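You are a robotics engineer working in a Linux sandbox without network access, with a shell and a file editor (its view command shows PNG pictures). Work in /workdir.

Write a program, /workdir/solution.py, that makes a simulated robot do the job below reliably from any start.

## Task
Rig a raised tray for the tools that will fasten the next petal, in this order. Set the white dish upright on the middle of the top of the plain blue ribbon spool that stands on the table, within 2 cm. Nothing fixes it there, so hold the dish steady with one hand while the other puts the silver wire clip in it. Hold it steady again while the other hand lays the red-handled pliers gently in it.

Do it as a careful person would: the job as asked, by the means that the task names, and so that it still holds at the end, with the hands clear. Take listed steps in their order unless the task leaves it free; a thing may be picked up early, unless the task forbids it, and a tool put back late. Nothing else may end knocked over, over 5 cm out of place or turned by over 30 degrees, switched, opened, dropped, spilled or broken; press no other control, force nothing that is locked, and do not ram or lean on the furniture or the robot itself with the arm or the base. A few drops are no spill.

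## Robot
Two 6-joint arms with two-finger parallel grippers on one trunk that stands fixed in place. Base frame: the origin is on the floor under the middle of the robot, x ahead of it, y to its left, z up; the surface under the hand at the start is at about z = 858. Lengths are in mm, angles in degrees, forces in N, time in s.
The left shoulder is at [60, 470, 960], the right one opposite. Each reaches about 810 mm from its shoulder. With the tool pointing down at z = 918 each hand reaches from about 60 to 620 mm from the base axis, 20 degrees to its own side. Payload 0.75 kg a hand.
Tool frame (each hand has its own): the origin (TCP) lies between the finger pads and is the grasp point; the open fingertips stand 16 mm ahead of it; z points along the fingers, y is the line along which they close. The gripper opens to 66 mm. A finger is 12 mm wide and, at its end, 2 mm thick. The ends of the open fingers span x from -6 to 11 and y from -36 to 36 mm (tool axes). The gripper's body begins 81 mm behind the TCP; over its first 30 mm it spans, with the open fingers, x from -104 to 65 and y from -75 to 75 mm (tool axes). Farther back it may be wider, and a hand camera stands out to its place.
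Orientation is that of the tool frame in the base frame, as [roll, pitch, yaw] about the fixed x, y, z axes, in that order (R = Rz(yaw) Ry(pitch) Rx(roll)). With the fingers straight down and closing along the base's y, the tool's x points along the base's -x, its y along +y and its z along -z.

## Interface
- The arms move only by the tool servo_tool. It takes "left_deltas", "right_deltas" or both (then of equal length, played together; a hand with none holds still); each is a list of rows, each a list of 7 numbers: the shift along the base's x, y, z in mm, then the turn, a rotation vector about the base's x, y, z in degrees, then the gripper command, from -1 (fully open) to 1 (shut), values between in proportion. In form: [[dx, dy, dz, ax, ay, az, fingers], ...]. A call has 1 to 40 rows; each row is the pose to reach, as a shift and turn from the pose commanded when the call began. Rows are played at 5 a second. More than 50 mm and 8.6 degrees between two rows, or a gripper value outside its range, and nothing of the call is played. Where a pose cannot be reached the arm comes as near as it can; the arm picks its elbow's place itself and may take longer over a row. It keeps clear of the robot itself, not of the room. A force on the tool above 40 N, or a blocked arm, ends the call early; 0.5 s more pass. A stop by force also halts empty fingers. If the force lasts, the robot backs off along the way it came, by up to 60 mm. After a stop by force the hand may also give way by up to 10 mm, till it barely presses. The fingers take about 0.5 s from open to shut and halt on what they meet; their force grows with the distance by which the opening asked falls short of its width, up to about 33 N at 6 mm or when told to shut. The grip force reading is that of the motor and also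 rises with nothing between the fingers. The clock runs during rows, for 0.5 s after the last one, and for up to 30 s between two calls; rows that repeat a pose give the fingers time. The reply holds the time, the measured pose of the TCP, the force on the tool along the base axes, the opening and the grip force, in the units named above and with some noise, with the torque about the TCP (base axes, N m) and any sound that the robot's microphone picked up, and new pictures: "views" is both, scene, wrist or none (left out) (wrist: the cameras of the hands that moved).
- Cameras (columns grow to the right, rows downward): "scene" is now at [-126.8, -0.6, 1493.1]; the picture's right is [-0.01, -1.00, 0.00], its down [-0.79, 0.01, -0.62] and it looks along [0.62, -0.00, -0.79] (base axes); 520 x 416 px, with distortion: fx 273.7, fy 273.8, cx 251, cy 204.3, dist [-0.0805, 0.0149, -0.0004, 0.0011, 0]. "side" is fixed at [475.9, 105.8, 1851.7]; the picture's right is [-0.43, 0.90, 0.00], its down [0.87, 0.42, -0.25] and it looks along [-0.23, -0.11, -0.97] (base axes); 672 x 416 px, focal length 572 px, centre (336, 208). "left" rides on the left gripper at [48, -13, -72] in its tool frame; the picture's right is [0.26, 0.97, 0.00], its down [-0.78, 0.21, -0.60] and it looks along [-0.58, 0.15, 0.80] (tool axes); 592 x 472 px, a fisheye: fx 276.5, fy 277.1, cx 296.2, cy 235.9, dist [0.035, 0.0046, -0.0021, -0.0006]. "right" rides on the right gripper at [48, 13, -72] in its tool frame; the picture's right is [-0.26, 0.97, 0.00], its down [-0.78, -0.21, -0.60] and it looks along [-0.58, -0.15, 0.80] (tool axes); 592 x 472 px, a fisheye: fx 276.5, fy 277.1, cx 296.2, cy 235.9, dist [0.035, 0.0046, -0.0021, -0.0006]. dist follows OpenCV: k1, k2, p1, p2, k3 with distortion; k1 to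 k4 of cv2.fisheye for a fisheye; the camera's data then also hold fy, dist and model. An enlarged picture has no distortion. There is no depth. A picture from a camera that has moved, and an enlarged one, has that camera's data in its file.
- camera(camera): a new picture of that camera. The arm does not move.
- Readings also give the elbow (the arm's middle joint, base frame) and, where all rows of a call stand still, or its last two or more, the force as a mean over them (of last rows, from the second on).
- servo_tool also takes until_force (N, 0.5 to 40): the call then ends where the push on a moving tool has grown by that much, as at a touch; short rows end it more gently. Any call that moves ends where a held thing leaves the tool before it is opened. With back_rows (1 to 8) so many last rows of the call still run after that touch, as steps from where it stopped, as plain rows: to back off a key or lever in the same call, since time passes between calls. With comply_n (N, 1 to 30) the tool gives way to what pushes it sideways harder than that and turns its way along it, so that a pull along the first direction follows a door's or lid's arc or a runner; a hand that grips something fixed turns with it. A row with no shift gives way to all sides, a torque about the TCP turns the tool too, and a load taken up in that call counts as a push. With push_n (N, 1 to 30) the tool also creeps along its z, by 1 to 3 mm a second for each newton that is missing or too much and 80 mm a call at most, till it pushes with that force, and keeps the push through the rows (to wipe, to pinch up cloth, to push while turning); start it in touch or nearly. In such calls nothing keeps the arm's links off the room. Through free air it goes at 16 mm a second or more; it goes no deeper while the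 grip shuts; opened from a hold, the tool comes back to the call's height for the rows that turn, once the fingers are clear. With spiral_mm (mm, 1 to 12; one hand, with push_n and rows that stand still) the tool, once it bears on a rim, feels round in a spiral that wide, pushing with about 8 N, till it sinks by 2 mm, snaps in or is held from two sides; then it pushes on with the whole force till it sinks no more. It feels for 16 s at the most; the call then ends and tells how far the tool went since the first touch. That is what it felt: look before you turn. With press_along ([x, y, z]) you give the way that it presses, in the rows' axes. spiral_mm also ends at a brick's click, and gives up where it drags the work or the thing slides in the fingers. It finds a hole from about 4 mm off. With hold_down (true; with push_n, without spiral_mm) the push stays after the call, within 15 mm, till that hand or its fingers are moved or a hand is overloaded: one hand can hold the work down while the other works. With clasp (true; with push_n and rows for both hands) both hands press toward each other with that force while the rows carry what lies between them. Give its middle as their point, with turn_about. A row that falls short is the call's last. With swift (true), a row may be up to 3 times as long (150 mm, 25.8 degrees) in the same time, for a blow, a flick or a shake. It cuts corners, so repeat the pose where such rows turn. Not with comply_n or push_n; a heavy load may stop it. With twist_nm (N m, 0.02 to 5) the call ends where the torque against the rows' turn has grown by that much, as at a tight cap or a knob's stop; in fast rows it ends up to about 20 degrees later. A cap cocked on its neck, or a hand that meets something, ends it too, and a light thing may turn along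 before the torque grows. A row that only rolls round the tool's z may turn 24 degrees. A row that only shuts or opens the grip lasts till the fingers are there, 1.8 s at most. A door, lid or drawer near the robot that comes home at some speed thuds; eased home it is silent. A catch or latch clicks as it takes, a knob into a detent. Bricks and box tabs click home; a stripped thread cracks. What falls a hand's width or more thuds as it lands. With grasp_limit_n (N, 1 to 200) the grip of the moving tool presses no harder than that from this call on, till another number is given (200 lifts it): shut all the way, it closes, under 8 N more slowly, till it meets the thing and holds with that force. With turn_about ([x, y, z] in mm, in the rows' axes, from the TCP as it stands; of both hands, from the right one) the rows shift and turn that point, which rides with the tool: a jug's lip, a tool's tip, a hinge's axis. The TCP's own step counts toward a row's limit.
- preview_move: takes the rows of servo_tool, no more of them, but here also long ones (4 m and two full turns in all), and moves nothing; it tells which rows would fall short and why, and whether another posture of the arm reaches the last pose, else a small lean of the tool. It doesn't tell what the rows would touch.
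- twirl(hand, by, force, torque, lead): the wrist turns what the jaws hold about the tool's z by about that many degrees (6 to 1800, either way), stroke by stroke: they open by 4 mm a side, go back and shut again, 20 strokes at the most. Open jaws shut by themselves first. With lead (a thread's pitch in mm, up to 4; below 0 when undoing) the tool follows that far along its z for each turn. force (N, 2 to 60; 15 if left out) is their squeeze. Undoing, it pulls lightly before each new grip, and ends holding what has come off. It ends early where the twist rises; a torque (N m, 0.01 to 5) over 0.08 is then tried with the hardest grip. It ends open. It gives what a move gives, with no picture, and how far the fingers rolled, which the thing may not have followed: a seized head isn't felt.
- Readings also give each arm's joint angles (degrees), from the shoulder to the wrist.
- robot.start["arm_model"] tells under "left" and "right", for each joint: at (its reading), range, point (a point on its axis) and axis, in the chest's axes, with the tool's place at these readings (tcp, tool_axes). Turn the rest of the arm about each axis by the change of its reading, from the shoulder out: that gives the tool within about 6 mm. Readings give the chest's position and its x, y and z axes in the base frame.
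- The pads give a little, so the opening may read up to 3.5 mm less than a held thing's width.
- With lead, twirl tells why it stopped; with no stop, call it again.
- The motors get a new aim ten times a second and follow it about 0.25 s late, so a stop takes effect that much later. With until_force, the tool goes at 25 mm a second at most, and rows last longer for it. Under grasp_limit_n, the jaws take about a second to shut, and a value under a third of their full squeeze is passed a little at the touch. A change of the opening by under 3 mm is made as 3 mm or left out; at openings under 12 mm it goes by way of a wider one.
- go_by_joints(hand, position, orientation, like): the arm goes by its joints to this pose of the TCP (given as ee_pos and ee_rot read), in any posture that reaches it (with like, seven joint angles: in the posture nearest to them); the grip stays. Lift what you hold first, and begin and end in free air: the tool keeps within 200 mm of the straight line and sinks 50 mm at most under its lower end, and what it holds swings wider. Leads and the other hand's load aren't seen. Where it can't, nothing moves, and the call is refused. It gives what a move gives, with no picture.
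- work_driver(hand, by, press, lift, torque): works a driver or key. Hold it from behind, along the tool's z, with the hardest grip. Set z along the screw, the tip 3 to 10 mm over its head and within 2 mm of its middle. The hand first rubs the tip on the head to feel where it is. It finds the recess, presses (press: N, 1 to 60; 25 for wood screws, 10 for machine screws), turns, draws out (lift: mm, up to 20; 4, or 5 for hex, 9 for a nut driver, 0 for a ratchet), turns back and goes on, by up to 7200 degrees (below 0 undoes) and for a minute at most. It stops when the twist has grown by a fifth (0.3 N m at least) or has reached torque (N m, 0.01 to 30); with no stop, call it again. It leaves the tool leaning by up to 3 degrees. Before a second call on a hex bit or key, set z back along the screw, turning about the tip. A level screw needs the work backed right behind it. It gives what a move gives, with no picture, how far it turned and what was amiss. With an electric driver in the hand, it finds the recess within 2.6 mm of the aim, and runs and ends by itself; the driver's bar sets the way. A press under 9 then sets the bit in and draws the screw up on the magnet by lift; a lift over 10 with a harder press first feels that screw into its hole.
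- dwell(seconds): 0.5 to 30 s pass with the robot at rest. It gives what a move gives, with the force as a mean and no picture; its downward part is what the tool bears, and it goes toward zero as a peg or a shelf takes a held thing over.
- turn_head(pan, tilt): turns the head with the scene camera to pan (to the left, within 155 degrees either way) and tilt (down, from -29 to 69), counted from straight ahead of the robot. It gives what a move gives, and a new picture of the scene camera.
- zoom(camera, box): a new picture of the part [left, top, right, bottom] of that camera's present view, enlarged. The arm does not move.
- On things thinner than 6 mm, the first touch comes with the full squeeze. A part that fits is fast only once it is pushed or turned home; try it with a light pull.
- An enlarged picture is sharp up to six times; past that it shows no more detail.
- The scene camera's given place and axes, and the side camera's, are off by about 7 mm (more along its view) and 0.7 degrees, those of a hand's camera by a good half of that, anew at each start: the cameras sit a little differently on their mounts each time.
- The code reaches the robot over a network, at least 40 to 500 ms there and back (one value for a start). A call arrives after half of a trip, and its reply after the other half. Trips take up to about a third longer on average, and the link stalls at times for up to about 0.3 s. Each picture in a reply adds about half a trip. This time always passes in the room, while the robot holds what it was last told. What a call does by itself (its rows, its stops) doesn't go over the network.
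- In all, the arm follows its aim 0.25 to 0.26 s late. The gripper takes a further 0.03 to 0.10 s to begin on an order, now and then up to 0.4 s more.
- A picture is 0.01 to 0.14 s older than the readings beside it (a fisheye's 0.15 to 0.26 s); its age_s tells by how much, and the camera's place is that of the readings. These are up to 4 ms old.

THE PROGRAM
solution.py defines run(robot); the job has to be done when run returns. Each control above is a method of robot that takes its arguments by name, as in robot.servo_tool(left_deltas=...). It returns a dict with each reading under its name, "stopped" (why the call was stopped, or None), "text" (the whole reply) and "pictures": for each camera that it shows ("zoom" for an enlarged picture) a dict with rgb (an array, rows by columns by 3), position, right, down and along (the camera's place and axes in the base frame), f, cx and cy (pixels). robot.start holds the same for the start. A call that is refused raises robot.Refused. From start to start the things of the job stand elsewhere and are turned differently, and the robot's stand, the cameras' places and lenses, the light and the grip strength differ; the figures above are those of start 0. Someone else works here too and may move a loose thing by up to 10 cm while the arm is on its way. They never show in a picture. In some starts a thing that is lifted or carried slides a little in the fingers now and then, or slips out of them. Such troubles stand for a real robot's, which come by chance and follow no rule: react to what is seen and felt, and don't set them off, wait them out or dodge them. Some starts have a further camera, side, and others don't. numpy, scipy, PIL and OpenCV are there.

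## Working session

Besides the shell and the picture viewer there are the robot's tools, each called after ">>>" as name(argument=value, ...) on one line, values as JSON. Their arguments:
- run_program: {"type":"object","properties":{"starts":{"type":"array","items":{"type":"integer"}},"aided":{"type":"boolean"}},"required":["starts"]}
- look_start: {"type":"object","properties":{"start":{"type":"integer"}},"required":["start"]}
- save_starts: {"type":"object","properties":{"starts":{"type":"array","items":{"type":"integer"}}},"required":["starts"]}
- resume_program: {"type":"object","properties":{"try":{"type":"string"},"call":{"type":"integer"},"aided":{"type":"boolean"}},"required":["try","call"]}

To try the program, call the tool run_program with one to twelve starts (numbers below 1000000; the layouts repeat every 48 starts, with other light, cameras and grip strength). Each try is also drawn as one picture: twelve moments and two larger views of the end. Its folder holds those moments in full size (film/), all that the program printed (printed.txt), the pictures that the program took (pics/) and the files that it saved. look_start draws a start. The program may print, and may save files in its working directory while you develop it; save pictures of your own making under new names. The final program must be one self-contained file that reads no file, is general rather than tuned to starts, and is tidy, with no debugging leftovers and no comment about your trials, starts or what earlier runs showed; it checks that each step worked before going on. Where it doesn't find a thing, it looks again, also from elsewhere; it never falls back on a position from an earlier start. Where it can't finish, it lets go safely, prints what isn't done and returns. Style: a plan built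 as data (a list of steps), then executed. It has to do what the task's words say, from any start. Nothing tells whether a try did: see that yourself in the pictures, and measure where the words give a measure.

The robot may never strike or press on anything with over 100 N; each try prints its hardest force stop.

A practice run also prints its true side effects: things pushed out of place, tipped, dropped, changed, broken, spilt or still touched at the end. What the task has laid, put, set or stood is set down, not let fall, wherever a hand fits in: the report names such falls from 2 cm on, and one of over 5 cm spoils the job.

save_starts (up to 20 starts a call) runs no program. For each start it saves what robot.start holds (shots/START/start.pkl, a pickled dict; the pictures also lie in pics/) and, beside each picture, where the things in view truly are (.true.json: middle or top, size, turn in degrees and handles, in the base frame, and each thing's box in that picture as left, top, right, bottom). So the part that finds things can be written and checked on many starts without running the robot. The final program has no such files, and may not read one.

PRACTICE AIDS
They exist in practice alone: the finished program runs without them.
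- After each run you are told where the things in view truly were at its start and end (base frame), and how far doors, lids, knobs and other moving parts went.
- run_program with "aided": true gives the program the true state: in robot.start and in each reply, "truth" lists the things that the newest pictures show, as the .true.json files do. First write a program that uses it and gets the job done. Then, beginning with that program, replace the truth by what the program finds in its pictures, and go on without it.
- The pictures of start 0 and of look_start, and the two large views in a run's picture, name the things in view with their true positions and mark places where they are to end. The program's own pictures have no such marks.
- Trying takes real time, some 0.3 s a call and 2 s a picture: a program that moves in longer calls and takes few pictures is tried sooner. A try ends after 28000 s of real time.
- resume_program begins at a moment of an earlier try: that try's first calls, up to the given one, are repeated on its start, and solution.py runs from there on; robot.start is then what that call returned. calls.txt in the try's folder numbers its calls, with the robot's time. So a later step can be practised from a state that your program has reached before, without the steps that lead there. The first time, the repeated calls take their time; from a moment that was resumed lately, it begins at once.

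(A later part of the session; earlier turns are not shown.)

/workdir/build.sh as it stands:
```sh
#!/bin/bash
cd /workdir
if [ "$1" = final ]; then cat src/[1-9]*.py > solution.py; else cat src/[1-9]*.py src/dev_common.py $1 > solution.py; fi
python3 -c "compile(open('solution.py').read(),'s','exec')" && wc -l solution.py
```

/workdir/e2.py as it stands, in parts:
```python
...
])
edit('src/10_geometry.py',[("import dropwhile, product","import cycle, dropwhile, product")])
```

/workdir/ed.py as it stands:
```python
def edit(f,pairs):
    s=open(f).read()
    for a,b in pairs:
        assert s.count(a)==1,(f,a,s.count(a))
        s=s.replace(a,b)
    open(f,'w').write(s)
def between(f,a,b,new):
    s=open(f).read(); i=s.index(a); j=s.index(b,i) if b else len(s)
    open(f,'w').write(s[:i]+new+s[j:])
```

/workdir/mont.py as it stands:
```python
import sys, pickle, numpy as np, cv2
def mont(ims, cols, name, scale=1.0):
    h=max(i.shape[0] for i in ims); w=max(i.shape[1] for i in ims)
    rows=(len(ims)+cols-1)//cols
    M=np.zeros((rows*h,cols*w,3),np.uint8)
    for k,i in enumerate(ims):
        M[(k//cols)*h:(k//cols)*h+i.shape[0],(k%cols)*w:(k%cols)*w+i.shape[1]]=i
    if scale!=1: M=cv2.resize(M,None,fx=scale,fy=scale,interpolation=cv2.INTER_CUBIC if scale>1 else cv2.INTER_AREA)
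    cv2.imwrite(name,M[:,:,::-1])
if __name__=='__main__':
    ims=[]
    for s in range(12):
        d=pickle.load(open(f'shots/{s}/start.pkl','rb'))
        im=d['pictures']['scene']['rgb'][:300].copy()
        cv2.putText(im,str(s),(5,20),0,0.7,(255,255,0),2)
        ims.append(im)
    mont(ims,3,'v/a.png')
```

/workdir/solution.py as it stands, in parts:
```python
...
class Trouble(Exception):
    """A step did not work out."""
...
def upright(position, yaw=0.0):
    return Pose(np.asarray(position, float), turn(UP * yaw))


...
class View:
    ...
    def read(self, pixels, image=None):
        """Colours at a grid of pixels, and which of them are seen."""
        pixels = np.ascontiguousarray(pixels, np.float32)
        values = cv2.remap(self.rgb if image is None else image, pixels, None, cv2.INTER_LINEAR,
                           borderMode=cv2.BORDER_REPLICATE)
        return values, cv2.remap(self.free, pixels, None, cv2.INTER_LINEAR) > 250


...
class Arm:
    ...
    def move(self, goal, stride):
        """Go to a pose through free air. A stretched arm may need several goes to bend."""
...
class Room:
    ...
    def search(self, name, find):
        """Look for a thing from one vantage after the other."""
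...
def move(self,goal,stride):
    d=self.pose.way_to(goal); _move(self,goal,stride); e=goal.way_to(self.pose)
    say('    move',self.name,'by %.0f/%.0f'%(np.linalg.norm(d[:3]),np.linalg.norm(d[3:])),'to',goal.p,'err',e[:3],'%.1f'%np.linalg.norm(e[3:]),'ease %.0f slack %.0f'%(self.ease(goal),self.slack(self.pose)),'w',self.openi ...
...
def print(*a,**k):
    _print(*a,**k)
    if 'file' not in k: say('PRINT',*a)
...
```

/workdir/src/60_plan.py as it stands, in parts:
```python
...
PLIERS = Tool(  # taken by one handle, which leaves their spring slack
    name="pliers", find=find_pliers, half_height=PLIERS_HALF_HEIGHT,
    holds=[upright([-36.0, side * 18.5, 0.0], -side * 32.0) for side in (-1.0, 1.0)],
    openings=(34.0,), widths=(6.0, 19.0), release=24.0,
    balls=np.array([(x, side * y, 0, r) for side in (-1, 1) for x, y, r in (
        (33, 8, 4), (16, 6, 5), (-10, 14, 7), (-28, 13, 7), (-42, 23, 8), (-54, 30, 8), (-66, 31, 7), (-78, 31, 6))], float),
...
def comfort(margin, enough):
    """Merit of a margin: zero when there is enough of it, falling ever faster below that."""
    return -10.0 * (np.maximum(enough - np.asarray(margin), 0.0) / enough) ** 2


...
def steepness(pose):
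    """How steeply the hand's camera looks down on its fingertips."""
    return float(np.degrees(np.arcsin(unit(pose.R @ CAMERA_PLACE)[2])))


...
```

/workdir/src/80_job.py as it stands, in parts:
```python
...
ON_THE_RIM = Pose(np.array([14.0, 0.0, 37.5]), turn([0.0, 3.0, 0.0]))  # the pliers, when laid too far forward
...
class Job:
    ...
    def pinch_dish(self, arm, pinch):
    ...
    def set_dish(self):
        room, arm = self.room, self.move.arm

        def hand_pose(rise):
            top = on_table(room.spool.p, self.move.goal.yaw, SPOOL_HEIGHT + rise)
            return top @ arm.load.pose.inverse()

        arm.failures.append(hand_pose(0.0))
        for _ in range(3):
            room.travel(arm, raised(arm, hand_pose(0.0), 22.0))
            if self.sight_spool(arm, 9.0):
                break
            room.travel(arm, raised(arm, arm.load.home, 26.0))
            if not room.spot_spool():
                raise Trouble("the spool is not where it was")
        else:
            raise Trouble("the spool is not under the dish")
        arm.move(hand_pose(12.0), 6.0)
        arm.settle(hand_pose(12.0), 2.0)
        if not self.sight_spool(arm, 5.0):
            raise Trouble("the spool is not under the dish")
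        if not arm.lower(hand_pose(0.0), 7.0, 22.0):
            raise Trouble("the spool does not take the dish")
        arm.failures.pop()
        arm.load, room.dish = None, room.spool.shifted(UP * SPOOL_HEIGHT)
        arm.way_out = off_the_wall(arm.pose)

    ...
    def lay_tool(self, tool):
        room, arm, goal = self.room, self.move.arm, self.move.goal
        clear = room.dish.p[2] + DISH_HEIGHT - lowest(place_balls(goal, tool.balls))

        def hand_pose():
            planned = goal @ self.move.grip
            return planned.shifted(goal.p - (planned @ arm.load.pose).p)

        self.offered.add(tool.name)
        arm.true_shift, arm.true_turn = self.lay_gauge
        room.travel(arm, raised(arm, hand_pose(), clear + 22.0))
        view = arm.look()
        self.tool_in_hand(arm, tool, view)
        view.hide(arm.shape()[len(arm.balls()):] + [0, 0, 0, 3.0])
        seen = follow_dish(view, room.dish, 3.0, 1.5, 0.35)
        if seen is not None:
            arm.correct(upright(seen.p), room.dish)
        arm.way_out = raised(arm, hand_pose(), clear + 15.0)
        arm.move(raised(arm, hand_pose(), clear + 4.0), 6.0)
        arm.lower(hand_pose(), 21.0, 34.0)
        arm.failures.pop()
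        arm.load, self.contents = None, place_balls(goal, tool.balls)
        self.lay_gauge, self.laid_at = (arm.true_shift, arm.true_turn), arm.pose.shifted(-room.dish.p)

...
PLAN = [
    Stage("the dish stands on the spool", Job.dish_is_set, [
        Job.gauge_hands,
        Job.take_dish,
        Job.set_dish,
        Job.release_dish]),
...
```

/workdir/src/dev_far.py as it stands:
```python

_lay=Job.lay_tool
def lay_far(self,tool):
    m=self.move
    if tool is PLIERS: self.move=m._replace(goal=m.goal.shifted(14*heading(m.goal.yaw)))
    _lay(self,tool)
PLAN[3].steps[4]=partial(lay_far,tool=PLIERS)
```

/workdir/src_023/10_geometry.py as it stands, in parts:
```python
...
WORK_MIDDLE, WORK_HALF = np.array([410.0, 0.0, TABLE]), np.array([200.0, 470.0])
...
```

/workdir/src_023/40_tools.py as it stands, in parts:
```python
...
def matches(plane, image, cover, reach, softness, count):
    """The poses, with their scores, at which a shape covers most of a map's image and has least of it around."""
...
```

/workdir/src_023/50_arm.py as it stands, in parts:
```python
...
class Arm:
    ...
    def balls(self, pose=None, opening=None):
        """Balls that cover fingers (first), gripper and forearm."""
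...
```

```bash
cd /workdir && python3 rep.py 025 | cut -c1-220; mv src/dev_far.py dev_far.py; ./build.sh final; python3 - <<'EOF'
import ast,re,collections
s=open('solution.py').read(); t=ast.parse(s)
words=collections.Counter(re.findall(r'[A-Za-z_]\w*',s))
defs=set()
for n in ast.walk(t):
    if isinstance(n,(ast.FunctionDef,ast.ClassDef)): defs.add(n.name)
    elif isinstance(n,ast.Name) and isinstance(n.ctx,ast.Store): defs.add(n.id)
    elif isinstance(n,ast.Attribute) and isinstance(n.ctx,ast.Store): defs.add(n.attr)
    elif isinstance(n,ast.alias): defs.add(n.asname or n.name)
    elif isinstance(n,ast.arg): defs.add(n.arg)
print('used once:',[d for d in defs if words[d]<2])
for fn in ast.walk(t):
    if isinstance(fn,ast.FunctionDef):
        st={n.id for n in ast.walk(fn) if isinstance(n,ast.Name) and isinstance(n.ctx,ast.Store)}|{a.arg for a in fn.args.args}
        ld={n.id for n in ast.walk(fn) if isinstance(n,ast.Name) and isinstance(n.ctx,ast.Load)}
        if st-ld-{'_','self'}: print(fn.name,st-ld-{'_','self'})
L=s.split('\n')
print([(i+1,len(l)) for i,l in enumerate(L) if len(l)>120])
print([l for l in L if re.search(r'open\(|truth|pickle|start \d|trial|debug|TODO',l)])
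EOF
head -20 solution.py; grep -n "^$" solution.py | awk -F: 'p&&$1==p+1&&pp==p-1{print "triple blank at",$1} {pp=p;p=$1}'; tail -5 solution.py
```

```text
025_start36 466 s [6: off 150.5 true 150] take_dish w3.3 [51: off 2.1 true 2] take_tool clip w9.2 w4.2 [102: off 1.7 true 2] take_tool pliers w11.4 w2.9 [152: off 3.3 true 3] w2.2 w12.1 [184: off 3.4 true 3] 
   187 PRINT Done: the dish stands on the spool with the clip and the pliers in it.
025_start42 401 s [6: off 249.1 true 248] take_dish w2.6 [48: off 1.7 true 1] take_tool clip w9.6 w3.0 [98: off 4.2 true 4] take_tool pliers w12.9 w4.8 [147: off 4.3 true 4] w3.3 w14.4 [179: off 2.5 true 2] 
   182 PRINT Done: the dish stands on the spool with the clip and the pliers in it.
025_start44 429 s [6: off 208.1 true 210] take_dish w4.5 [51: off 2.6 true 1] take_tool clip w10.1 w3.9 [98: off 6.1 true 5] take_tool pliers w13.7 w3.1 [149: off 7.5 true 7] w3.1 w14.0 [181: off 9.2 true 8] 
   184 PRINT Done: the dish stands on the spool with the clip and the pliers in it.
1814 solution.py
used once: ['map_coordinates', '__matmul__', 'minimize', 'run']
[(552, 128), (728, 128), (875, 122), (928, 125), (1026, 121), (1112, 125), (1192, 125), (1371, 125), (1376, 121), (1435, 128), (1524, 123), (1608, 121)]
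[]
from collections import namedtuple
from copy import copy
from functools import partial
from itertools import cycle, dropwhile, product

import cv2
import numpy as np
from scipy.ndimage import map_coordinates
from scipy.optimize import least_squares, minimize
from scipy.spatial.distance import cdist
from scipy.spatial.transform import Rotation

# ----------------------------------------------------------------------------
# Sizes (mm) and geometry
# ----------------------------------------------------------------------------
TABLE = 858.0
WORK_MIDDLE, WORK_HALF = np.array([410.0, 0.0, TABLE]), np.array([200.0, 470.0])
SPOOL_RADIUS, SPOOL_HEIGHT, SPOOL_FLANGE, SPOOL_BORE = 50.0, 68.0, 2.0, 12.8
DISH_RADIUS, DISH_HEIGHT, DISH_FLOOR, BELLY_RADIUS, BELLY_HEIGHT = 55.0, 33.0, 4.0, 51.3, 17.8
FINGERTIP, PAD_MIDDLE, FULL_OPENING = 16.0, 2.5, 66.0
            job.let_go_safely()
    for stage in to_do:
        print(f"Not done: {stage.aim}.")
    if not to_do:
        print("Done: the dish stands on the spool with the clip and the pliers in it.")
```

```bash
cd /workdir && awk 'length>120{print FILENAME":"FNR": "$0}' src/[1-9]*.py; grep -n "map_coordinates\|minimize" *.py | head
```

```text
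src/40_tools.py:110:     rated = [(score + clip_likeness(plane, wire, pose), pose) for pose, score in matches(plane, wire, wire_cover, 44.0, 1.2, 6)]
src/50_arm.py:158:         return sum(2.0 * np.exp(-np.sum((pose.way_to(failure) / np.repeat([40.0, 25.0], 3)) ** 2)) for failure in self.failures)
src/50_arm.py:305:         """Learn where the camera truly sits from views past the open fingers; returns the change, in the tool's frame."""
src/60_plan.py:20:         (33, 8, 4), (16, 6, 5), (-10, 14, 7), (-28, 13, 7), (-42, 23, 8), (-54, 30, 8), (-66, 31, 7), (-78, 31, 6))], float),
src/60_plan.py:118:     outside = np.any(np.abs(balls[:, :2] - WORK_MIDDLE[:2]) > WORK_HALF, axis=1) & (balls[:, 0] > WORK_MIDDLE[0] - 100.0)
src/60_plan.py:204:         insight = 4.0 * comfort(steepness(grip), 30.0) if self.tool is PLIERS else 0.0  # end-on, their nose is hard to place
src/70_room.py:24:     bare = cv2.filter2D((plane.seen & ~odd).astype(np.float32), -1, disc / disc.sum(), borderType=cv2.BORDER_CONSTANT) > 0.97
src/70_room.py:203:         """Where a hand can wait with its load, low over the table, with the wrist as at its goal and clear of some balls."""
src/70_room.py:208:             return comfort(margins, np.array([18.0, 32.0, 50.0, 20.0, 10.0])).sum() - way / 300.0 - (turning / 40.0) ** 2
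src/80_job.py:41:         seated, level = (fit_pliers(view, dish @ pose, [8.0, 8.0, 0.0, 0.0, 0.0, 8.0])[1] for pose in (PLIERS.rest, ON_THE_RIM))
src/80_job.py:130:         """Bring an arm's idea of the spool under the carried dish in line with its camera. Returns whether it is there."""
src/80_job.py:214:         """While it is still empty, learn how the hand truly stands in the posture in which it will lay the tool down."""
solution.py:8:from scipy.ndimage import map_coordinates
solution.py:9:from scipy.optimize import least_squares, minimize
```

```bash
cd /workdir && python3 - <<'EOF'
from ed import *
edit('src/10_geometry.py',[("from scipy.ndimage import map_coordinates\n",""),("least_squares, minimize","least_squares"),
("from collections import namedtuple\n",'''"""Rig a raised tray: the dish onto the spool, then the clip and the pliers into it while the other hand holds it.

The job is the list PLAN at the end of this file. The head's camera finds the things and checks every stage; the
hands' cameras correct the arms on the way, and whatever is set down is lowered till it is felt to bear.
"""
from collections import namedtuple
''')])
edit('src/40_tools.py',[("for pose, score in matches(plane, wire, wire_cover, 44.0, 1.2, 6)]","\n             for pose, score in matches(plane, wire, wire_cover, 44.0, 1.2, 6)]"),("pose), pose) \n","pose), pose)\n")])
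edit('src/50_arm.py',[("25.0], 3)) ** 2)) for failure in self.failures)","25.0], 3)) ** 2))\n                   for failure in self.failures)"),
("Learn where the camera truly sits from views past the open fingers; returns the change, in the tool's frame.","Learn where the camera sits from views past the open fingers. Returns the change, in the tool's frame.")])
edit('src/60_plan.py',[("(-42, 23, 8), (-54, 30, 8), (-66, 31, 7), (-78, 31, 6))], float),","\n        (-42, 23, 8), (-54, 30, 8), (-66, 31, 7), (-78, 31, 6))], float),"),("(-28, 13, 7), \n","(-28, 13, 7),\n"),
("""    outside = np.any(np.abs(balls[:, :2] - WORK_MIDDLE[:2]) > WORK_HALF, axis=1) & (balls[:, 0] > WORK_MIDDLE[0] - 100.0)""",
"""    offsets = balls[:, :2] - WORK_MIDDLE[:2]
    outside = np.any(np.abs(offsets) > WORK_HALF, axis=1) & (offsets[:, 0] > -100.0)"""),
("""        insight = 4.0 * comfort(steepness(grip), 30.0) if self.tool is PLIERS else 0.0  # end-on, their nose is hard to place
""","""        insight = 4.0 * comfort(steepness(grip), 30.0) if self.tool is PLIERS else 0.0  # they are hard to judge end-on
""")])
edit('src/70_room.py',[("""    bare = cv2.filter2D((plane.seen & ~odd).astype(np.float32), -1, disc / disc.sum(), borderType=cv2.BORDER_CONSTANT) > 0.97
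""","""    plain = (plane.seen & ~odd).astype(np.float32)
    bare = cv2.filter2D(plain, -1, disc / disc.sum(), borderType=cv2.BORDER_CONSTANT) > 0.97
"""),
("Where a hand can wait with its load, low over the table, with the wrist as at its goal and clear of some balls.","Where a hand can wait with its load: low, with the wrist as at its goal, and clear of some balls."),
("""            return comfort(margins, np.array([18.0, 32.0, 50.0, 20.0, 10.0])).sum() - way / 300.0 - (turning / 40.0) ** 2
""","""            enough = np.array([18.0, 32.0, 50.0, 20.0, 10.0])
            return comfort(margins, enough).sum() - way / 300.0 - (turning / 40.0) ** 2
""")])
edit('src/80_job.py',[("8.0])[1] for pose in (PLIERS.rest, ON_THE_RIM))","8.0])[1]\n                         for pose in (PLIERS.rest, ON_THE_RIM))"),
("Bring an arm's idea of the spool under the carried dish in line with its camera. Returns whether it is there.","Correct an arm by the spool that its camera sees under the carried dish. Returns whether it is there."),
("While it is still empty, learn how the hand truly stands in the posture in which it will lay the tool down.","While it is empty, learn how the hand truly stands in the posture in which it will lay the tool down.")])
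EOF
./build.sh final; awk 'length>120 || / $/{print FNR": "$0}' solution.py; python3 -c "import solution"; sed -n '/^class Job/,/Gauging the hands/p' solution.py; sed -n '/^# The plan$/,$p' solution.py; cp -r src src_final1
```

```text
1825 solution.py
class Job:
    def __init__(self, robot):
        self.link = Link(robot)
        self.arms = left, right = Arm(self.link, "left"), Arm(self.link, "right")
        left.other, right.other = right, left
        self.room = Room(self.link, self.arms)
        self.offered = set()  # tools that have been brought over the dish
        self.detours = {CLIP.name: 0, PLIERS.name: 0}
        self.lying = self.move = self.lay_gauge = self.laid_at = None
        self.variations = cycle((0.0, 0.0, 20.0, -20.0, 40.0))  # turns of the hand, so that a new try is a new view
        self.contents = NO_BALLS  # the tool that was laid last

    # -- What is done --------------------------------------------------------
    def dish_is_set(self):
        room = self.room
        return room.stacked and room.dish.tilt < 8.0 and level_distance(room.dish.p, room.spool.p) < 28.0

    def dish_is_centred(self):
        return level_distance(self.room.dish.p, self.room.spool.p) < CENTRED_WITHIN[len(self.offered)]

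    def is_in_dish(self, tool):
        """The pliers may hide the clip, but they are only laid once that has been seen in the dish."""
        room = self.room
        if tool.name not in self.offered or not room.stacked:
            return False
        view = room.close_up(room.dish.p + UP * 20.0, 110.0)
        return shows_pliers_in(view, room.dish) or tool is CLIP and shows_clip_in(view, room.dish)

    def pliers_are_seated(self):
        """Whether the pliers dip into the dish rather than lie level on its rim."""
        dish = upright(self.room.dish.p, self.move.goal.yaw)
        view = self.room.close_up(dish.p + UP * 20.0, 110.0)
        seated, level = (fit_pliers(view, dish @ pose, [8.0, 8.0, 0.0, 0.0, 0.0, 8.0])[1]
                         for pose in (PLIERS.rest, ON_THE_RIM))
        return level < max(seated - 0.01, 0.85)

    # -- Gauging the hands ---------------------------------------------------
# The plan
# ----------------------------------------------------------------------------
Stage = namedtuple("Stage", "aim is_done steps")
PLAN = [
    Stage("the dish stands on the spool", Job.dish_is_set, [
        Job.gauge_hands,
        Job.take_dish,
        Job.set_dish,
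        Job.release_dish]),
    Stage("the dish is on the spool's middle", Job.dish_is_centred, [
        Job.centre_dish,
        Job.release_dish]),
    Stage("the clip is in the dish", partial(Job.is_in_dish, tool=CLIP), [
        partial(Job.choose_way, tool=CLIP),
        Job.gauge_at_dish,
        partial(Job.take_tool, tool=CLIP),
        Job.hold_dish,
        partial(Job.lay_tool, tool=CLIP),
        partial(Job.release_tool, tool=CLIP),
        Job.release_dish]),
    Stage("the pliers lie in the dish", partial(Job.is_in_dish, tool=PLIERS), [
        partial(Job.choose_way, tool=PLIERS),
        Job.gauge_at_dish,
        partial(Job.take_tool, tool=PLIERS),
        Job.hold_dish,
        partial(Job.lay_tool, tool=PLIERS),
        partial(Job.release_tool, tool=PLIERS),
        Job.release_dish]),
    Stage("the pliers' nose is down in the dish", Job.pliers_are_seated, [
        Job.seat_pliers,
        partial(Job.release_tool, tool=PLIERS),
        Job.release_dish]),
]
ROUNDS = 14


def run(robot):
    """Look what is done, work through the first stage that is not, and so on till all are."""
    job = Job(robot)
    to_do = PLAN
    for rounds_left in range(ROUNDS, -1, -1):
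        try:
            job.room.survey()
            to_do = list(dropwhile(lambda stage: stage.is_done(job), PLAN))
            if not to_do or not rounds_left:
                break
            for step in to_do[0].steps:
                step(job)
        except Trouble as trouble:
            print(f"Trouble: {trouble}.")
            job.let_go_safely()
    for stage in to_do:
        print(f"Not done: {stage.aim}.")
    if not to_do:
        print("Done: the dish stands on the spool with the clip and the pliers in it.")
```

```bash
cd /workdir && python3 - <<'EOF'
from ed import *
edit('src/80_job.py',[
("self.offered = set()  # tools that have been brought over the dish","self.offered = {}  # the moves by which tools have been brought over the dish"),
("dish = upright(self.room.dish.p, self.move.goal.yaw)","dish = upright(self.room.dish.p, self.offered[PLIERS.name].goal.yaw)"),
("        self.offered.add(tool.name)\n","        self.offered[tool.name], self.laid_at = self.move, None\n"),
("""        room, arm = self.room, self.move.arm
        self.pinch_dish(arm.other, self.move.pinch)
        arm.true_shift""","""        if self.laid_at is None:
            raise Trouble("the pliers have slipped onto the rim")
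        self.move = self.offered[PLIERS.name]
        room, arm = self.room, self.move.arm
        self.pinch_dish(arm.other, self.move.pinch)
        arm.true_shift""")])
EOF
./build.sh final; awk 'length>120 || / $/{print FNR": "$0}' solution.py; python3 -c "import solution"; rm -rf src_final1; cp -r src src_final1; md5sum solution.py
```

```text
1828 solution.py
b4ac8ff31b2fdb70cc05c7bedc5ac51a  solution.py
```

>>> run_program(starts=[126,136,141,102,107,113])

```text
start 126: the program ran to its end; ended at 487 s after 205 calls; force stops 0; side effects: none; picture: runs/026_start126/film.png
truly, at the start (base frame, mm): sprinkle dish middle [411.0, -230.0, 875.0], turned 101.0 degrees; spare plain ribbon spool middle [464.0, -70.0, 892.0], turned -108.0 degrees; wire clip middle [304.0, 6.0, 863.0], turned 65.0 degrees; needle nose pliers middle [474.0, 269.0, 864.0], turned 58.0 degrees; wire clip jaw middle [312.0, 6.0, 863.0], turned to -0.0 degrees (shut 0.0, open 30.0); pliers handle middle [503.0, 240.0, 864.0], turned to -0.0 degrees (shut 0.0, open 17.0); left mouse button middle [697.0, 305.0, 884.0], slid to -0.0 (shut 0.0, open 1.0)
truly, at the end (base frame, mm): sprinkle dish middle [463.0, -61.0, 943.0], turned 99.0 degrees; spare plain ribbon spool middle [464.0, -69.0, 892.0], turned -108.0 degrees; wire clip middle [459.0, -62.0, 938.0], turned 115.0 degrees; needle nose pliers middle [485.0, -51.0, 959.0], turned -122.0 degrees; blue tub lid middle [650.0, 575.0, 916.0], turned -82.0 degrees; wire clip jaw middle [464.0, -55.0, 938.0], turned to -0.0 degrees (shut 0.0, open 30.0)
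truly, parts that move: wire clip jaw turns from 0 (shut) to 30 (open) degrees: -0 at the start, -0 to 1.6 on the way, -0 at the end; pliers handle turns from 0 (shut) to 17 (open) degrees: -0 at the start, -0 to -0 on the way, -0 at the end; left mouse button slides from 0 (shut) to 1 (open) mm: -0 at the start, -0 to -0 on the way, -0 at the end; right mouse button slides from 0 (shut) to 1 (open) mm: -0 at the start, -0 to -0 on the way, -0 at the end; scroll wheel turns from 0 (shut) to 360 (open) degrees: 0 at the start, 0 to 0 on the way, 0 at the end
Trouble: something has moved the pliers.
Trouble: the left arm was stopped in row 21 (left hand): the held thing left the tool; the commanded pose is now the measured one.
Done: the dish stands on the spool with the clip and the pliers in it.

start 136: the program ran to its end; ended at 1238 s after 613 calls; force stops 0; side effects: needle nose pliers was let fall 5 cm into its place; picture: runs/026_start136/film.png
truly, at the start (base frame, mm): sprinkle dish middle [388.0, -332.0, 875.0], turned 54.0 degrees; spare plain ribbon spool middle [475.0, -88.0, 892.0], turned -55.0 degrees; wire clip middle [340.0, 126.0, 863.0], turned 164.0 degrees; needle nose pliers middle [412.0, 219.0, 864.0], turned 69.0 degrees; wire clip jaw middle [339.0, 135.0, 863.0], turned to -0.0 degrees (shut 0.0, open 30.0); pliers handle middle [446.0, 196.0, 864.0], turned to -0.0 degrees (shut 0.0, open 17.0)
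truly, at the end (base frame, mm): sprinkle dish middle [479.0, -72.0, 943.0], turned 52.0 degrees; spare plain ribbon spool middle [475.0, -87.0, 892.0], turned -55.0 degrees; wire clip middle [478.0, -67.0, 938.0], turned 75.0 degrees; needle nose pliers middle [500.0, -145.0, 917.0], turned 97.0 degrees; pliers handle middle [533.0, -126.0, 902.0], turned to -0.0 degrees (shut 0.0, open 17.0); blue tub lid middle [650.0, 575.0, 916.0], turned -82.0 degrees; wire clip jaw middle [487.0, -65.0, 938.0], turned to -0.0 degrees (shut 0.0, open 30.0)
truly, parts that move: wire clip jaw turns from 0 (shut) to 30 (open) degrees: -0 at the start, -0 to 10.3 on the way, -0 at the end; pliers handle turns from 0 (shut) to 17 (open) degrees: -0 at the start, -0 to -0 on the way, -0 at the end; left mouse button slides from 0 (shut) to 1 (open) mm: -0 at the start, -0 to -0 on the way, -0 at the end; right mouse button slides from 0 (shut) to 1 (open) mm: -0 at the start, -0 to -0 on the way, -0 at the end; scroll wheel turns from 0 (shut) to 360 (open) degrees: 0 at the start, 0 to 0 on the way, 0 at the end
Trouble: no hand can take the pliers to the dish.
Trouble: no hand can take the pliers to the dish.
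Trouble: no hand can take the pliers to the dish.
Trouble: no hand can take the pliers to the dish.
Trouble: no hand can take the pliers to the dish.
Trouble: there is no sign of the pliers.
Trouble: no hand can take the pliers to the dish.
Trouble: no hand can take the pliers to the dish.
Trouble: no hand can take the pliers to the dish.
Trouble: no hand can take the pliers to the dish.
Not done: the pliers lie in the dish.
Not done: the pliers' nose is down in the dish.

start 141: the program ran to its end; ended at 509 s after 208 calls; force stops 0; side effects: none; picture: runs/026_start141/film.png
truly, at the start (base frame, mm): sprinkle dish middle [402.0, -280.0, 875.0], turned -142.0 degrees; spare plain ribbon spool middle [450.0, -118.0, 892.0], turned -97.0 degrees; wire clip middle [326.0, 8.0, 863.0], turned -178.0 degrees; needle nose pliers middle [427.0, 275.0, 864.0], turned 2.0 degrees; wire clip jaw middle [322.0, 16.0, 863.0], turned to -0.0 degrees (shut 0.0, open 30.0); pliers handle middle [420.0, 234.0, 864.0], turned to -0.0 degrees (shut 0.0, open 17.0)
truly, at the end (base frame, mm): sprinkle dish middle [454.0, -121.0, 943.0], turned -131.0 degrees; spare plain ribbon spool middle [450.0, -118.0, 892.0], turned -97.0 degrees; wire clip middle [457.0, -127.0, 938.0], turned -80.0 degrees; needle nose pliers middle [465.0, -137.0, 959.0], turned 145.0 degrees; wire clip jaw middle [450.0, -132.0, 938.0], turned to -0.0 degrees (shut 0.0, open 30.0); pliers handle middle [494.0, -109.0, 964.0], turned to -0.0 degrees (shut 0.0, open 17.0)
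truly, parts that move: wire clip jaw turns from 0 (shut) to 30 (open) degrees: -0 at the start, -0 to -0 on the way, -0 at the end; pliers handle turns from 0 (shut) to 17 (open) degrees: -0 at the start, -0 to -0 on the way, -0 at the end; left mouse button slides from 0 (shut) to 1 (open) mm: -0 at the start, -0 to -0 on the way, -0 at the end; right mouse button slides from 0 (shut) to 1 (open) mm: -0 at the start, -0 to -0 on the way, -0 at the end; scroll wheel turns from 0 (shut) to 360 (open) degrees: 0 at the start, 0 to 0 on the way, 0 at the end
Trouble: something has moved the pliers.
Done: the dish stands on the spool with the clip and the pliers in it.

start 102: the program ran to its end; ended at 450 s after 193 calls; force stops 0; side effects: none; picture: runs/026_start102/film.png
truly, at the start (base frame, mm): sprinkle dish middle [275.0, -222.0, 875.0], turned 100.0 degrees; spare plain ribbon spool middle [439.0, -106.0, 893.0], turned -97.0 degrees; wire clip middle [335.0, 26.0, 863.0], turned 45.0 degrees; needle nose pliers middle [346.0, 248.0, 864.0], turned 137.0 degrees; wire clip jaw middle [343.0, 23.0, 863.0], turned to -0.0 degrees (shut 0.0, open 30.0); pliers handle middle [380.0, 272.0, 864.0], turned to -0.0 degrees (shut 0.0, open 17.0)
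truly, at the end (base frame, mm): sprinkle dish middle [446.0, -111.0, 944.0], turned 103.0 degrees; spare plain ribbon spool middle [439.0, -106.0, 893.0], turned -96.0 degrees; wire clip middle [440.0, -114.0, 940.0], turned 99.0 degrees; needle nose pliers middle [456.0, -130.0, 960.0], turned 146.0 degrees; blue tub lid middle [600.0, 575.0, 916.0], turned -82.0 degrees; wire clip jaw middle [447.0, -109.0, 940.0], turned to -0.0 degrees (shut 0.0, open 30.0); pliers handle middle [485.0, -101.0, 966.0], turned to -0.0 degrees (shut 0.0, open 17.0); snowflake sprinkles tub middle [600.0, 575.0, 888.0], turned -82.0 degrees; right mouse button middle [644.0, 333.0, 884.0], slid to -0.0 (shut 0.0, open 1.0); red jar lid middle [565.0, 695.0, 915.0], turned -90.0 degrees; left mouse button middle [647.0, 305.0, 884.0], slid to -0.0 (shut 0.0, open 1.0)
truly, parts that move: wire clip jaw turns from 0 (shut) to 30 (open) degrees: -0 at the start, -0 to -0 on the way, -0 at the end; pliers handle turns from 0 (shut) to 17 (open) degrees: -0 at the start, -0 to 0.1 on the way, -0 at the end; right mouse button slides from 0 (shut) to 1 (open) mm: -0 at the start, -0 to -0 on the way, -0 at the end; left mouse button slides from 0 (shut) to 1 (open) mm: -0 at the start, -0 to -0 on the way, -0 at the end; scroll wheel turns from 0 (shut) to 360 (open) degrees: 0 at the start, 0 to 0 on the way, 0 at the end
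Done: the dish stands on the spool with the clip and the pliers in it.

start 107: the program ran to its end; ended at 345 s after 156 calls; force stops 0; side effects: none; picture: runs/026_start107/film.png
truly, at the start (base frame, mm): sprinkle dish middle [309.0, -192.0, 875.0], turned -28.0 degrees; spare plain ribbon spool middle [343.0, -9.0, 892.0], turned -178.0 degrees; wire clip middle [290.0, 246.0, 863.0], turned 88.0 degrees; needle nose pliers middle [414.0, 306.0, 864.0], turned -61.0 degrees; wire clip jaw middle [298.0, 249.0, 863.0], turned to -0.0 degrees (shut 0.0, open 30.0); pliers handle middle [375.0, 294.0, 864.0], turned to -0.0 degrees (shut 0.0, open 17.0)
truly, at the end (base frame, mm): sprinkle dish middle [345.0, -16.0, 943.0], turned -28.0 degrees; spare plain ribbon spool middle [343.0, -10.0, 892.0], turned -178.0 degrees; wire clip middle [341.0, -19.0, 938.0], turned 96.0 degrees; needle nose pliers middle [339.0, 4.0, 958.0], turned -60.0 degrees; blue tub lid middle [600.0, 625.0, 916.0], turned -82.0 degrees; right mouse button middle [644.0, 383.0, 884.0], slid to -0.0 (shut 0.0, open 1.0); pliers handle middle [301.0, -10.0, 964.0], turned to -0.0 degrees (shut 0.0, open 17.0); left mouse button middle [647.0, 355.0, 884.0], slid to -0.0 (shut 0.0, open 1.0); red hat mesh square middle [630.0, -594.0, 885.0], its own corners [[497.0, -555.0, 921.0], [501.0, -636.0, 936.0], [763.0, -628.0, 939.0], [759.0, -541.0, 922.0]], 54% lying open; snowflake sprinkles tub middle [600.0, 625.0, 888.0], turned -82.0 degrees; wire clip jaw middle [348.0, -14.0, 938.0], turned to -0.0 degrees (shut 0.0, open 30.0)
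truly, parts that move: wire clip jaw turns from 0 (shut) to 30 (open) degrees: -0 at the start, -0 to -0 on the way, -0 at the end; pliers handle turns from 0 (shut) to 17 (open) degrees: -0 at the start, -0 to -0 on the way, -0 at the end; right mouse button slides from 0 (shut) to 1 (open) mm: -0 at the start, -0 to -0 on the way, -0 at the end; left mouse button slides from 0 (shut) to 1 (open) mm: -0 at the start, -0 to -0 on the way, -0 at the end; scroll wheel turns from 0 (shut) to 360 (open) degrees: 0 at the start, 0 to 0 on the way, 0 at the end
Done: the dish stands on the spool with the clip and the pliers in it.

start 113: the program ran to its end; ended at 384 s after 159 calls; force stops 0; side effects: none; picture: runs/026_start113/film.png
truly, at the start (base frame, mm): sprinkle dish middle [372.0, -331.0, 875.0], turned 12.0 degrees; spare plain ribbon spool middle [340.0, -24.0, 892.0], turned 23.0 degrees; wire clip middle [465.0, 47.0, 863.0], turned 82.0 degrees; needle nose pliers middle [335.0, 123.0, 864.0], turned -15.0 degrees; pliers handle middle [316.0, 86.0, 864.0], turned to -0.0 degrees (shut 0.0, open 17.0); wire clip jaw middle [473.0, 50.0, 863.0], turned to -0.0 degrees (shut 0.0, open 30.0); left mouse button middle [647.0, 305.0, 884.0], slid to -0.0 (shut 0.0, open 1.0); scroll wheel middle [641.0, 318.0, 881.0], turned to 0.0 degrees (shut 0.0, open 360.0); right mouse button middle [644.0, 333.0, 884.0], slid to -0.0 (shut 0.0, open 1.0); computer mouse middle [674.0, 322.0, 878.0], turned -84.0 degrees
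truly, at the end (base frame, mm): sprinkle dish middle [345.0, -20.0, 943.0], turned 6.0 degrees; spare plain ribbon spool middle [340.0, -24.0, 892.0], turned 23.0 degrees; wire clip middle [343.0, -16.0, 938.0], turned 42.0 degrees; needle nose pliers middle [323.0, -10.0, 958.0], turned -4.0 degrees; pliers handle middle [313.0, -49.0, 964.0], turned to -0.0 degrees (shut 0.0, open 17.0); blue tub lid middle [600.0, 575.0, 916.0], turned -82.0 degrees; snowflake sprinkles tub middle [600.0, 575.0, 888.0], turned -82.0 degrees; red jar lid middle [565.0, 695.0, 915.0], turned -90.0 degrees; wire clip jaw middle [351.0, -20.0, 938.0], turned to -0.0 degrees (shut 0.0, open 30.0); right mouse button middle [644.0, 333.0, 884.0], slid to -0.0 (shut 0.0, open 1.0); scroll wheel middle [641.0, 318.0, 881.0], turned to 0.0 degrees (shut 0.0, open 360.0); confetti sprinkles jar middle [565.0, 695.0, 888.0], turned -90.0 degrees
truly, parts that move: pliers handle turns from 0 (shut) to 17 (open) degrees: -0 at the start, -0 to -0 on the way, -0 at the end; wire clip jaw turns from 0 (shut) to 30 (open) degrees: -0 at the start, -0 to -0 on the way, -0 at the end; left mouse button slides from 0 (shut) to 1 (open) mm: -0 at the start, -0 to -0 on the way, -0 at the end; scroll wheel turns from 0 (shut) to 360 (open) degrees: 0 at the start, 0 to 0 on the way, 0 at the end; right mouse button slides from 0 (shut) to 1 (open) mm: -0 at the start, -0 to -0 on the way, -0 at the end
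Done: the dish stands on the spool with the clip and the pliers in it.
```

View /workdir/runs/026_start136/film.png

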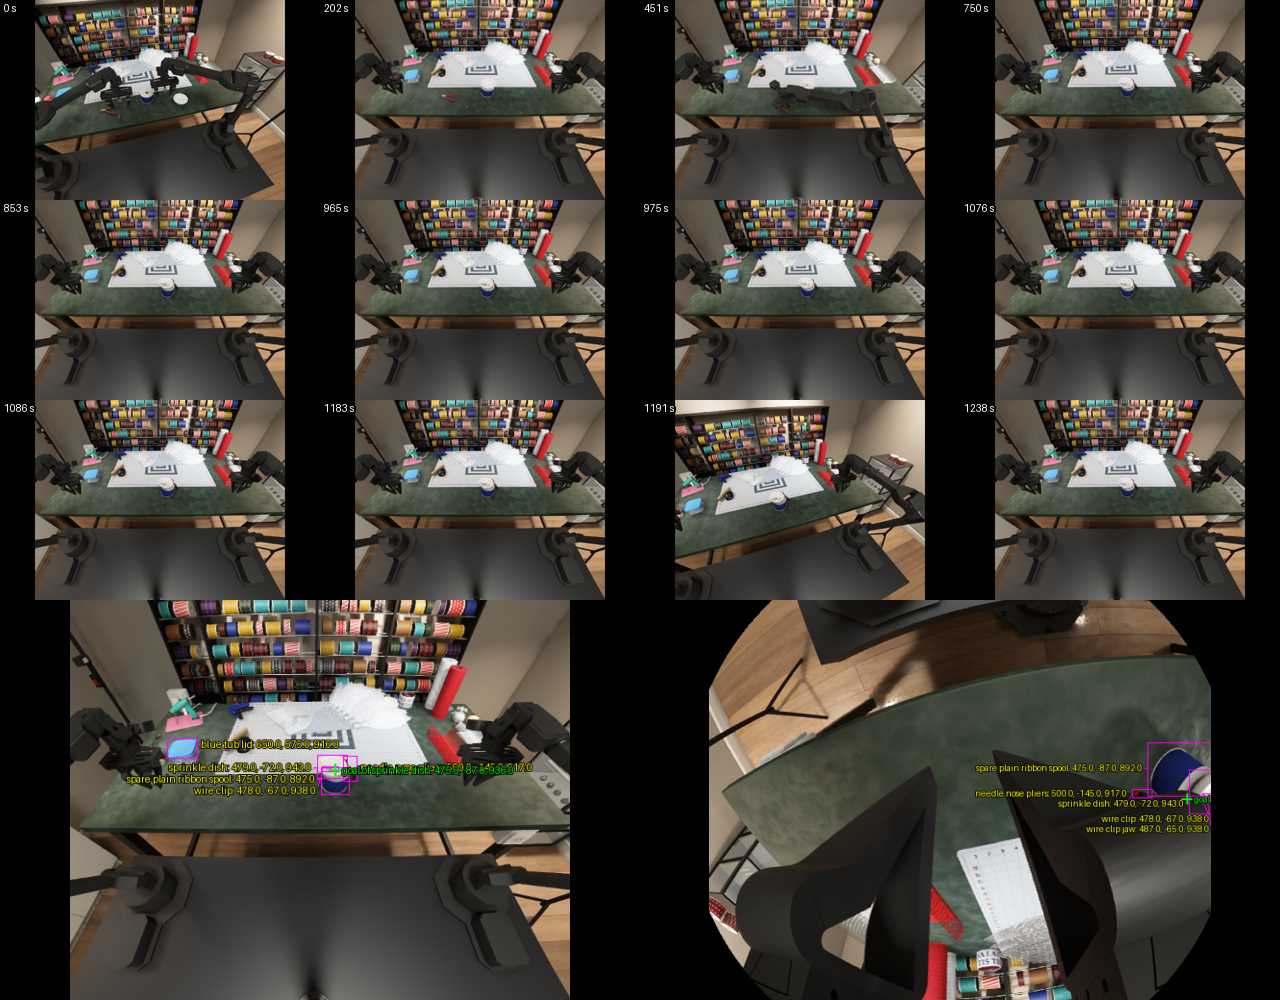

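```bash
cd /workdir && ls runs/026_start136; cat runs/026_start136/printed.txt; grep -v servo_tool runs/026_start136/calls.txt | head -120 | tr '\n' ';'; ls runs/026_start136/pics | grep png | head -90 | tr '\n' ' '
```

```text
calls.txt
film
film.png
pics
printed.txt
solution.py
Trouble: no hand can take the pliers to the dish.
Trouble: no hand can take the pliers to the dish.
Trouble: no hand can take the pliers to the dish.
Trouble: no hand can take the pliers to the dish.
Trouble: no hand can take the pliers to the dish.
Trouble: there is no sign of the pliers.
Trouble: no hand can take the pliers to the dish.
Trouble: no hand can take the pliers to the dish.
Trouble: no hand can take the pliers to the dish.
Trouble: no hand can take the pliers to the dish.
Not done: the pliers lie in the dish.
Not done: the pliers' nose is down in the dish.
3 10.8 s turn_head;4 11.0 s zoom;5 11.2 s zoom;6 11.4 s zoom;8 19.2 s camera;10 21.5 s camera;12 29.2 s zoom;14 34.8 s camera;16 37.1 s camera;18 43.1 s zoom;21 49.5 s camera;23 52.4 s camera;29 64.3 s camera;34 75.7 s camera;37 80.5 s camera;45 100.7 s turn_head;46 100.9 s zoom;47 101.1 s zoom;48 101.3 s zoom;49 101.5 s zoom;52 129.9 s camera;55 134.9 s camera;60 145.3 s camera;65 155.4 s camera;77 203.1 s turn_head;78 203.2 s zoom;79 203.4 s zoom;80 203.6 s zoom;81 203.8 s zoom;84 222.2 s camera;87 229.1 s camera;90 233.7 s camera;95 244.0 s camera;97 246.9 s camera;102 256.2 s camera;108 268.0 s camera;114 295.1 s camera;116 298.0 s camera;124 315.8 s camera;139 362.6 s turn_head;140 362.7 s zoom;141 362.9 s zoom;142 363.1 s zoom;143 363.3 s zoom;144 363.9 s zoom;147 378.8 s camera;150 384.1 s camera;155 394.5 s camera;158 401.1 s camera;168 428.2 s turn_head;169 428.4 s zoom;170 428.6 s zoom;171 428.8 s zoom;172 429.0 s zoom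;175 442.2 s camera;177 448.5 s camera;180 453.9 s camera;185 464.3 s camera;188 470.6 s camera;194 496.0 s camera;196 499.5 s camera;205 520.0 s camera;219 567.0 s turn_head;220 567.2 s zoom;221 567.4 s zoom;222 567.6 s zoom;223 567.8 s zoom;224 568.5 s zoom;225 568.7 s zoom;228 577.8 s camera;231 583.6 s camera;234 588.3 s camera;239 598.7 s camera;242 605.4 s camera;246 622.9 s camera;248 626.2 s camera;258 645.7 s camera;273 689.9 s turn_head;274 690.1 s zoom;275 690.3 s zoom;276 690.5 s zoom;277 690.7 s zoom;278 691.3 s zoom;279 691.5 s zoom;280 693.9 s turn_head;281 694.0 s zoom;282 694.2 s zoom;283 694.4 s zoom;284 694.6 s zoom;285 696.0 s turn_head;286 698.2 s turn_head;287 698.4 s zoom;288 698.6 s zoom;289 698.8 s zoom;290 699.0 s zoom;291 700.4 s turn_head;293 704.8 s camera;295 708.7 s camera;297 712.9 s camera;299 716.8 s camera;302 726.6 s camera;304 730.9 s camera;306 744.3 s turn_head;307 744.5 s zoom;308 744.7 s zoom;309 744.8 s zoom;310 745.0 s zoom;311 745.7 s zoom;312 745.9 s zoom;313 748.0 s turn_head;314 748.2 s zoom;315 748.4 s zoom;316 748.5 s zoom;317 748.7 s zoom;318 750.1 s turn_head;319 752.2 s turn_head;320 752.4 s zoom;321 752.6 s zoom;322 752.8 s zoom;323 753.0 s zoom;000_left.png 000_right.png 000_scene.png 000_side.png 004_scene.png 005_zoom.png 006_zoom.png 007_zoom.png 010_left.png 012_left.png 015_zoom.png 018_right.png 020_right.png 023_zoom.png 027_right.png 029_right.png 037_right.png 044_right.png 048_right.png 059_scene.png 060_zoom.png 061_zoom.png 062_zoom.png 063_zoom.png 067_left.png 071_left.png 077_left.png 083_left.png 099_scene.png 100_zoom.png 101_zoom.png 102_zoom.png 103_zoom.png 107_right.png 111_right.png 114_right.png 120_right.png 122_right.png 128_right.png 135_right.png 142_left.png 144_left.png 153_right.png 170_scene.png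 171_zoom.png 172_zoom.png 173_zoom.png 174_zoom.png 175_zoom.png 178_left.png 182_left.png 187_left.png 190_left.png 202_scene.png 203_zoom.png 204_zoom.png 205_zoom.png 206_zoom.png 209_right.png 211_right.png 215_right.png 220_right.png 223_right.png 230_left.png 232_left.png 242_right.png 258_scene.png 259_zoom.png 260_zoom.png 261_zoom.png 262_zoom.png 263_zoom.png 264_zoom.png 267_right.png 270_right.png 273_right.png 279_right.png 282_right.png 286_left.png 288_left.png 299_right.png 315_scene.png 316_zoom.png 317_zoom.png 318_zoom.png 319_zoom.png 320_zoom.png 321_zoom.png 322_scene.png 323_zoom.png 
```

```bash
cd /workdir && python3 - <<'EOF'
import cv2,numpy as np
from mont import mont
f='runs/026_start136/pics/'
ims=[]
for n in ['209_right','220_right','223_right','242_right','261_zoom','262_zoom','279_right','282_right','299_right','320_zoom','286_left','288_left']:
    im=cv2.resize(cv2.imread(f+n+'.png')[:,:,::-1],(480,384)); im=(255*(im/255.)**.8).astype(np.uint8)
    cv2.putText(im,n,(5,20),0,0.7,(255,255,0),2); ims.append(im)
mont(ims,3,'v/a.png')
EOF
sed -n 186,273p runs/026_start136/calls.txt | tr '\n' ';'
```

```text
186 468.0 s servo_tool;187 470.4 s servo_tool;188 470.6 s camera;189 479.7 s servo_tool;190 481.3 s servo_tool;191 482.7 s servo_tool;192 491.4 s servo_tool;193 495.9 s servo_tool;194 496.0 s camera;195 499.4 s servo_tool;196 499.5 s camera;197 501.8 s servo_tool;198 503.2 s servo_tool;199 504.4 s servo_tool;200 507.1 s servo_tool;201 507.9 s servo_tool;202 512.8 s servo_tool;203 515.6 s servo_tool;204 519.9 s servo_tool;205 520.0 s camera;206 523.3 s servo_tool;207 525.1 s servo_tool;208 527.4 s servo_tool;209 529.8 s servo_tool;210 530.7 s servo_tool;211 534.7 s servo_tool;212 536.9 s servo_tool;213 545.6 s servo_tool;214 546.4 s servo_tool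;215 549.1 s servo_tool;216 552.7 s servo_tool;217 561.4 s servo_tool;218 565.9 s servo_tool;219 567.0 s turn_head;220 567.2 s zoom;221 567.4 s zoom;222 567.6 s zoom;223 567.8 s zoom;224 568.5 s zoom;225 568.7 s zoom;226 572.0 s servo_tool;227 577.7 s servo_tool;228 577.8 s camera;229 581.6 s servo_tool;230 583.5 s servo_tool;231 583.6 s camera;232 586.2 s servo_tool;233 588.2 s servo_tool;234 588.3 s camera;235 591.9 s servo_tool;236 594.1 s servo_tool;237 596.3 s servo_tool;238 598.5 s servo_tool;239 598.7 s camera;240 602.8 s servo_tool;241 605.2 s servo_tool;242 605.4 s camera;243 609.4 s servo_tool;244 618.1 s servo_tool;245 622.8 s servo_tool;246 622.9 s camera;247 626.1 s servo_tool;248 626.2 s camera;249 628.3 s servo_tool;250 629.5 s servo_tool;251 632.4 s servo_tool;252 633.2 s servo_tool;253 636.6 s servo_tool;254 638.4 s servo_tool;255 641.1 s servo_tool;256 643.9 s servo_tool;257 645.5 s servo_tool;258 645.7 s camera;259 648.2 s servo_tool;260 649.8 s servo_tool;261 652.1 s servo_tool;262 654.3 s servo_tool;263 656.5 s servo_tool;264 657.4 s servo_tool;265 659.4 s servo_tool;266 663.1 s servo_tool;267 668.7 s servo_tool;268 669.6 s servo_tool;269 672.0 s servo_tool;270 675.6 s servo_tool;271 684.4 s servo_tool;272 688.8 s servo_tool;273 689.9 s turn_head;
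```

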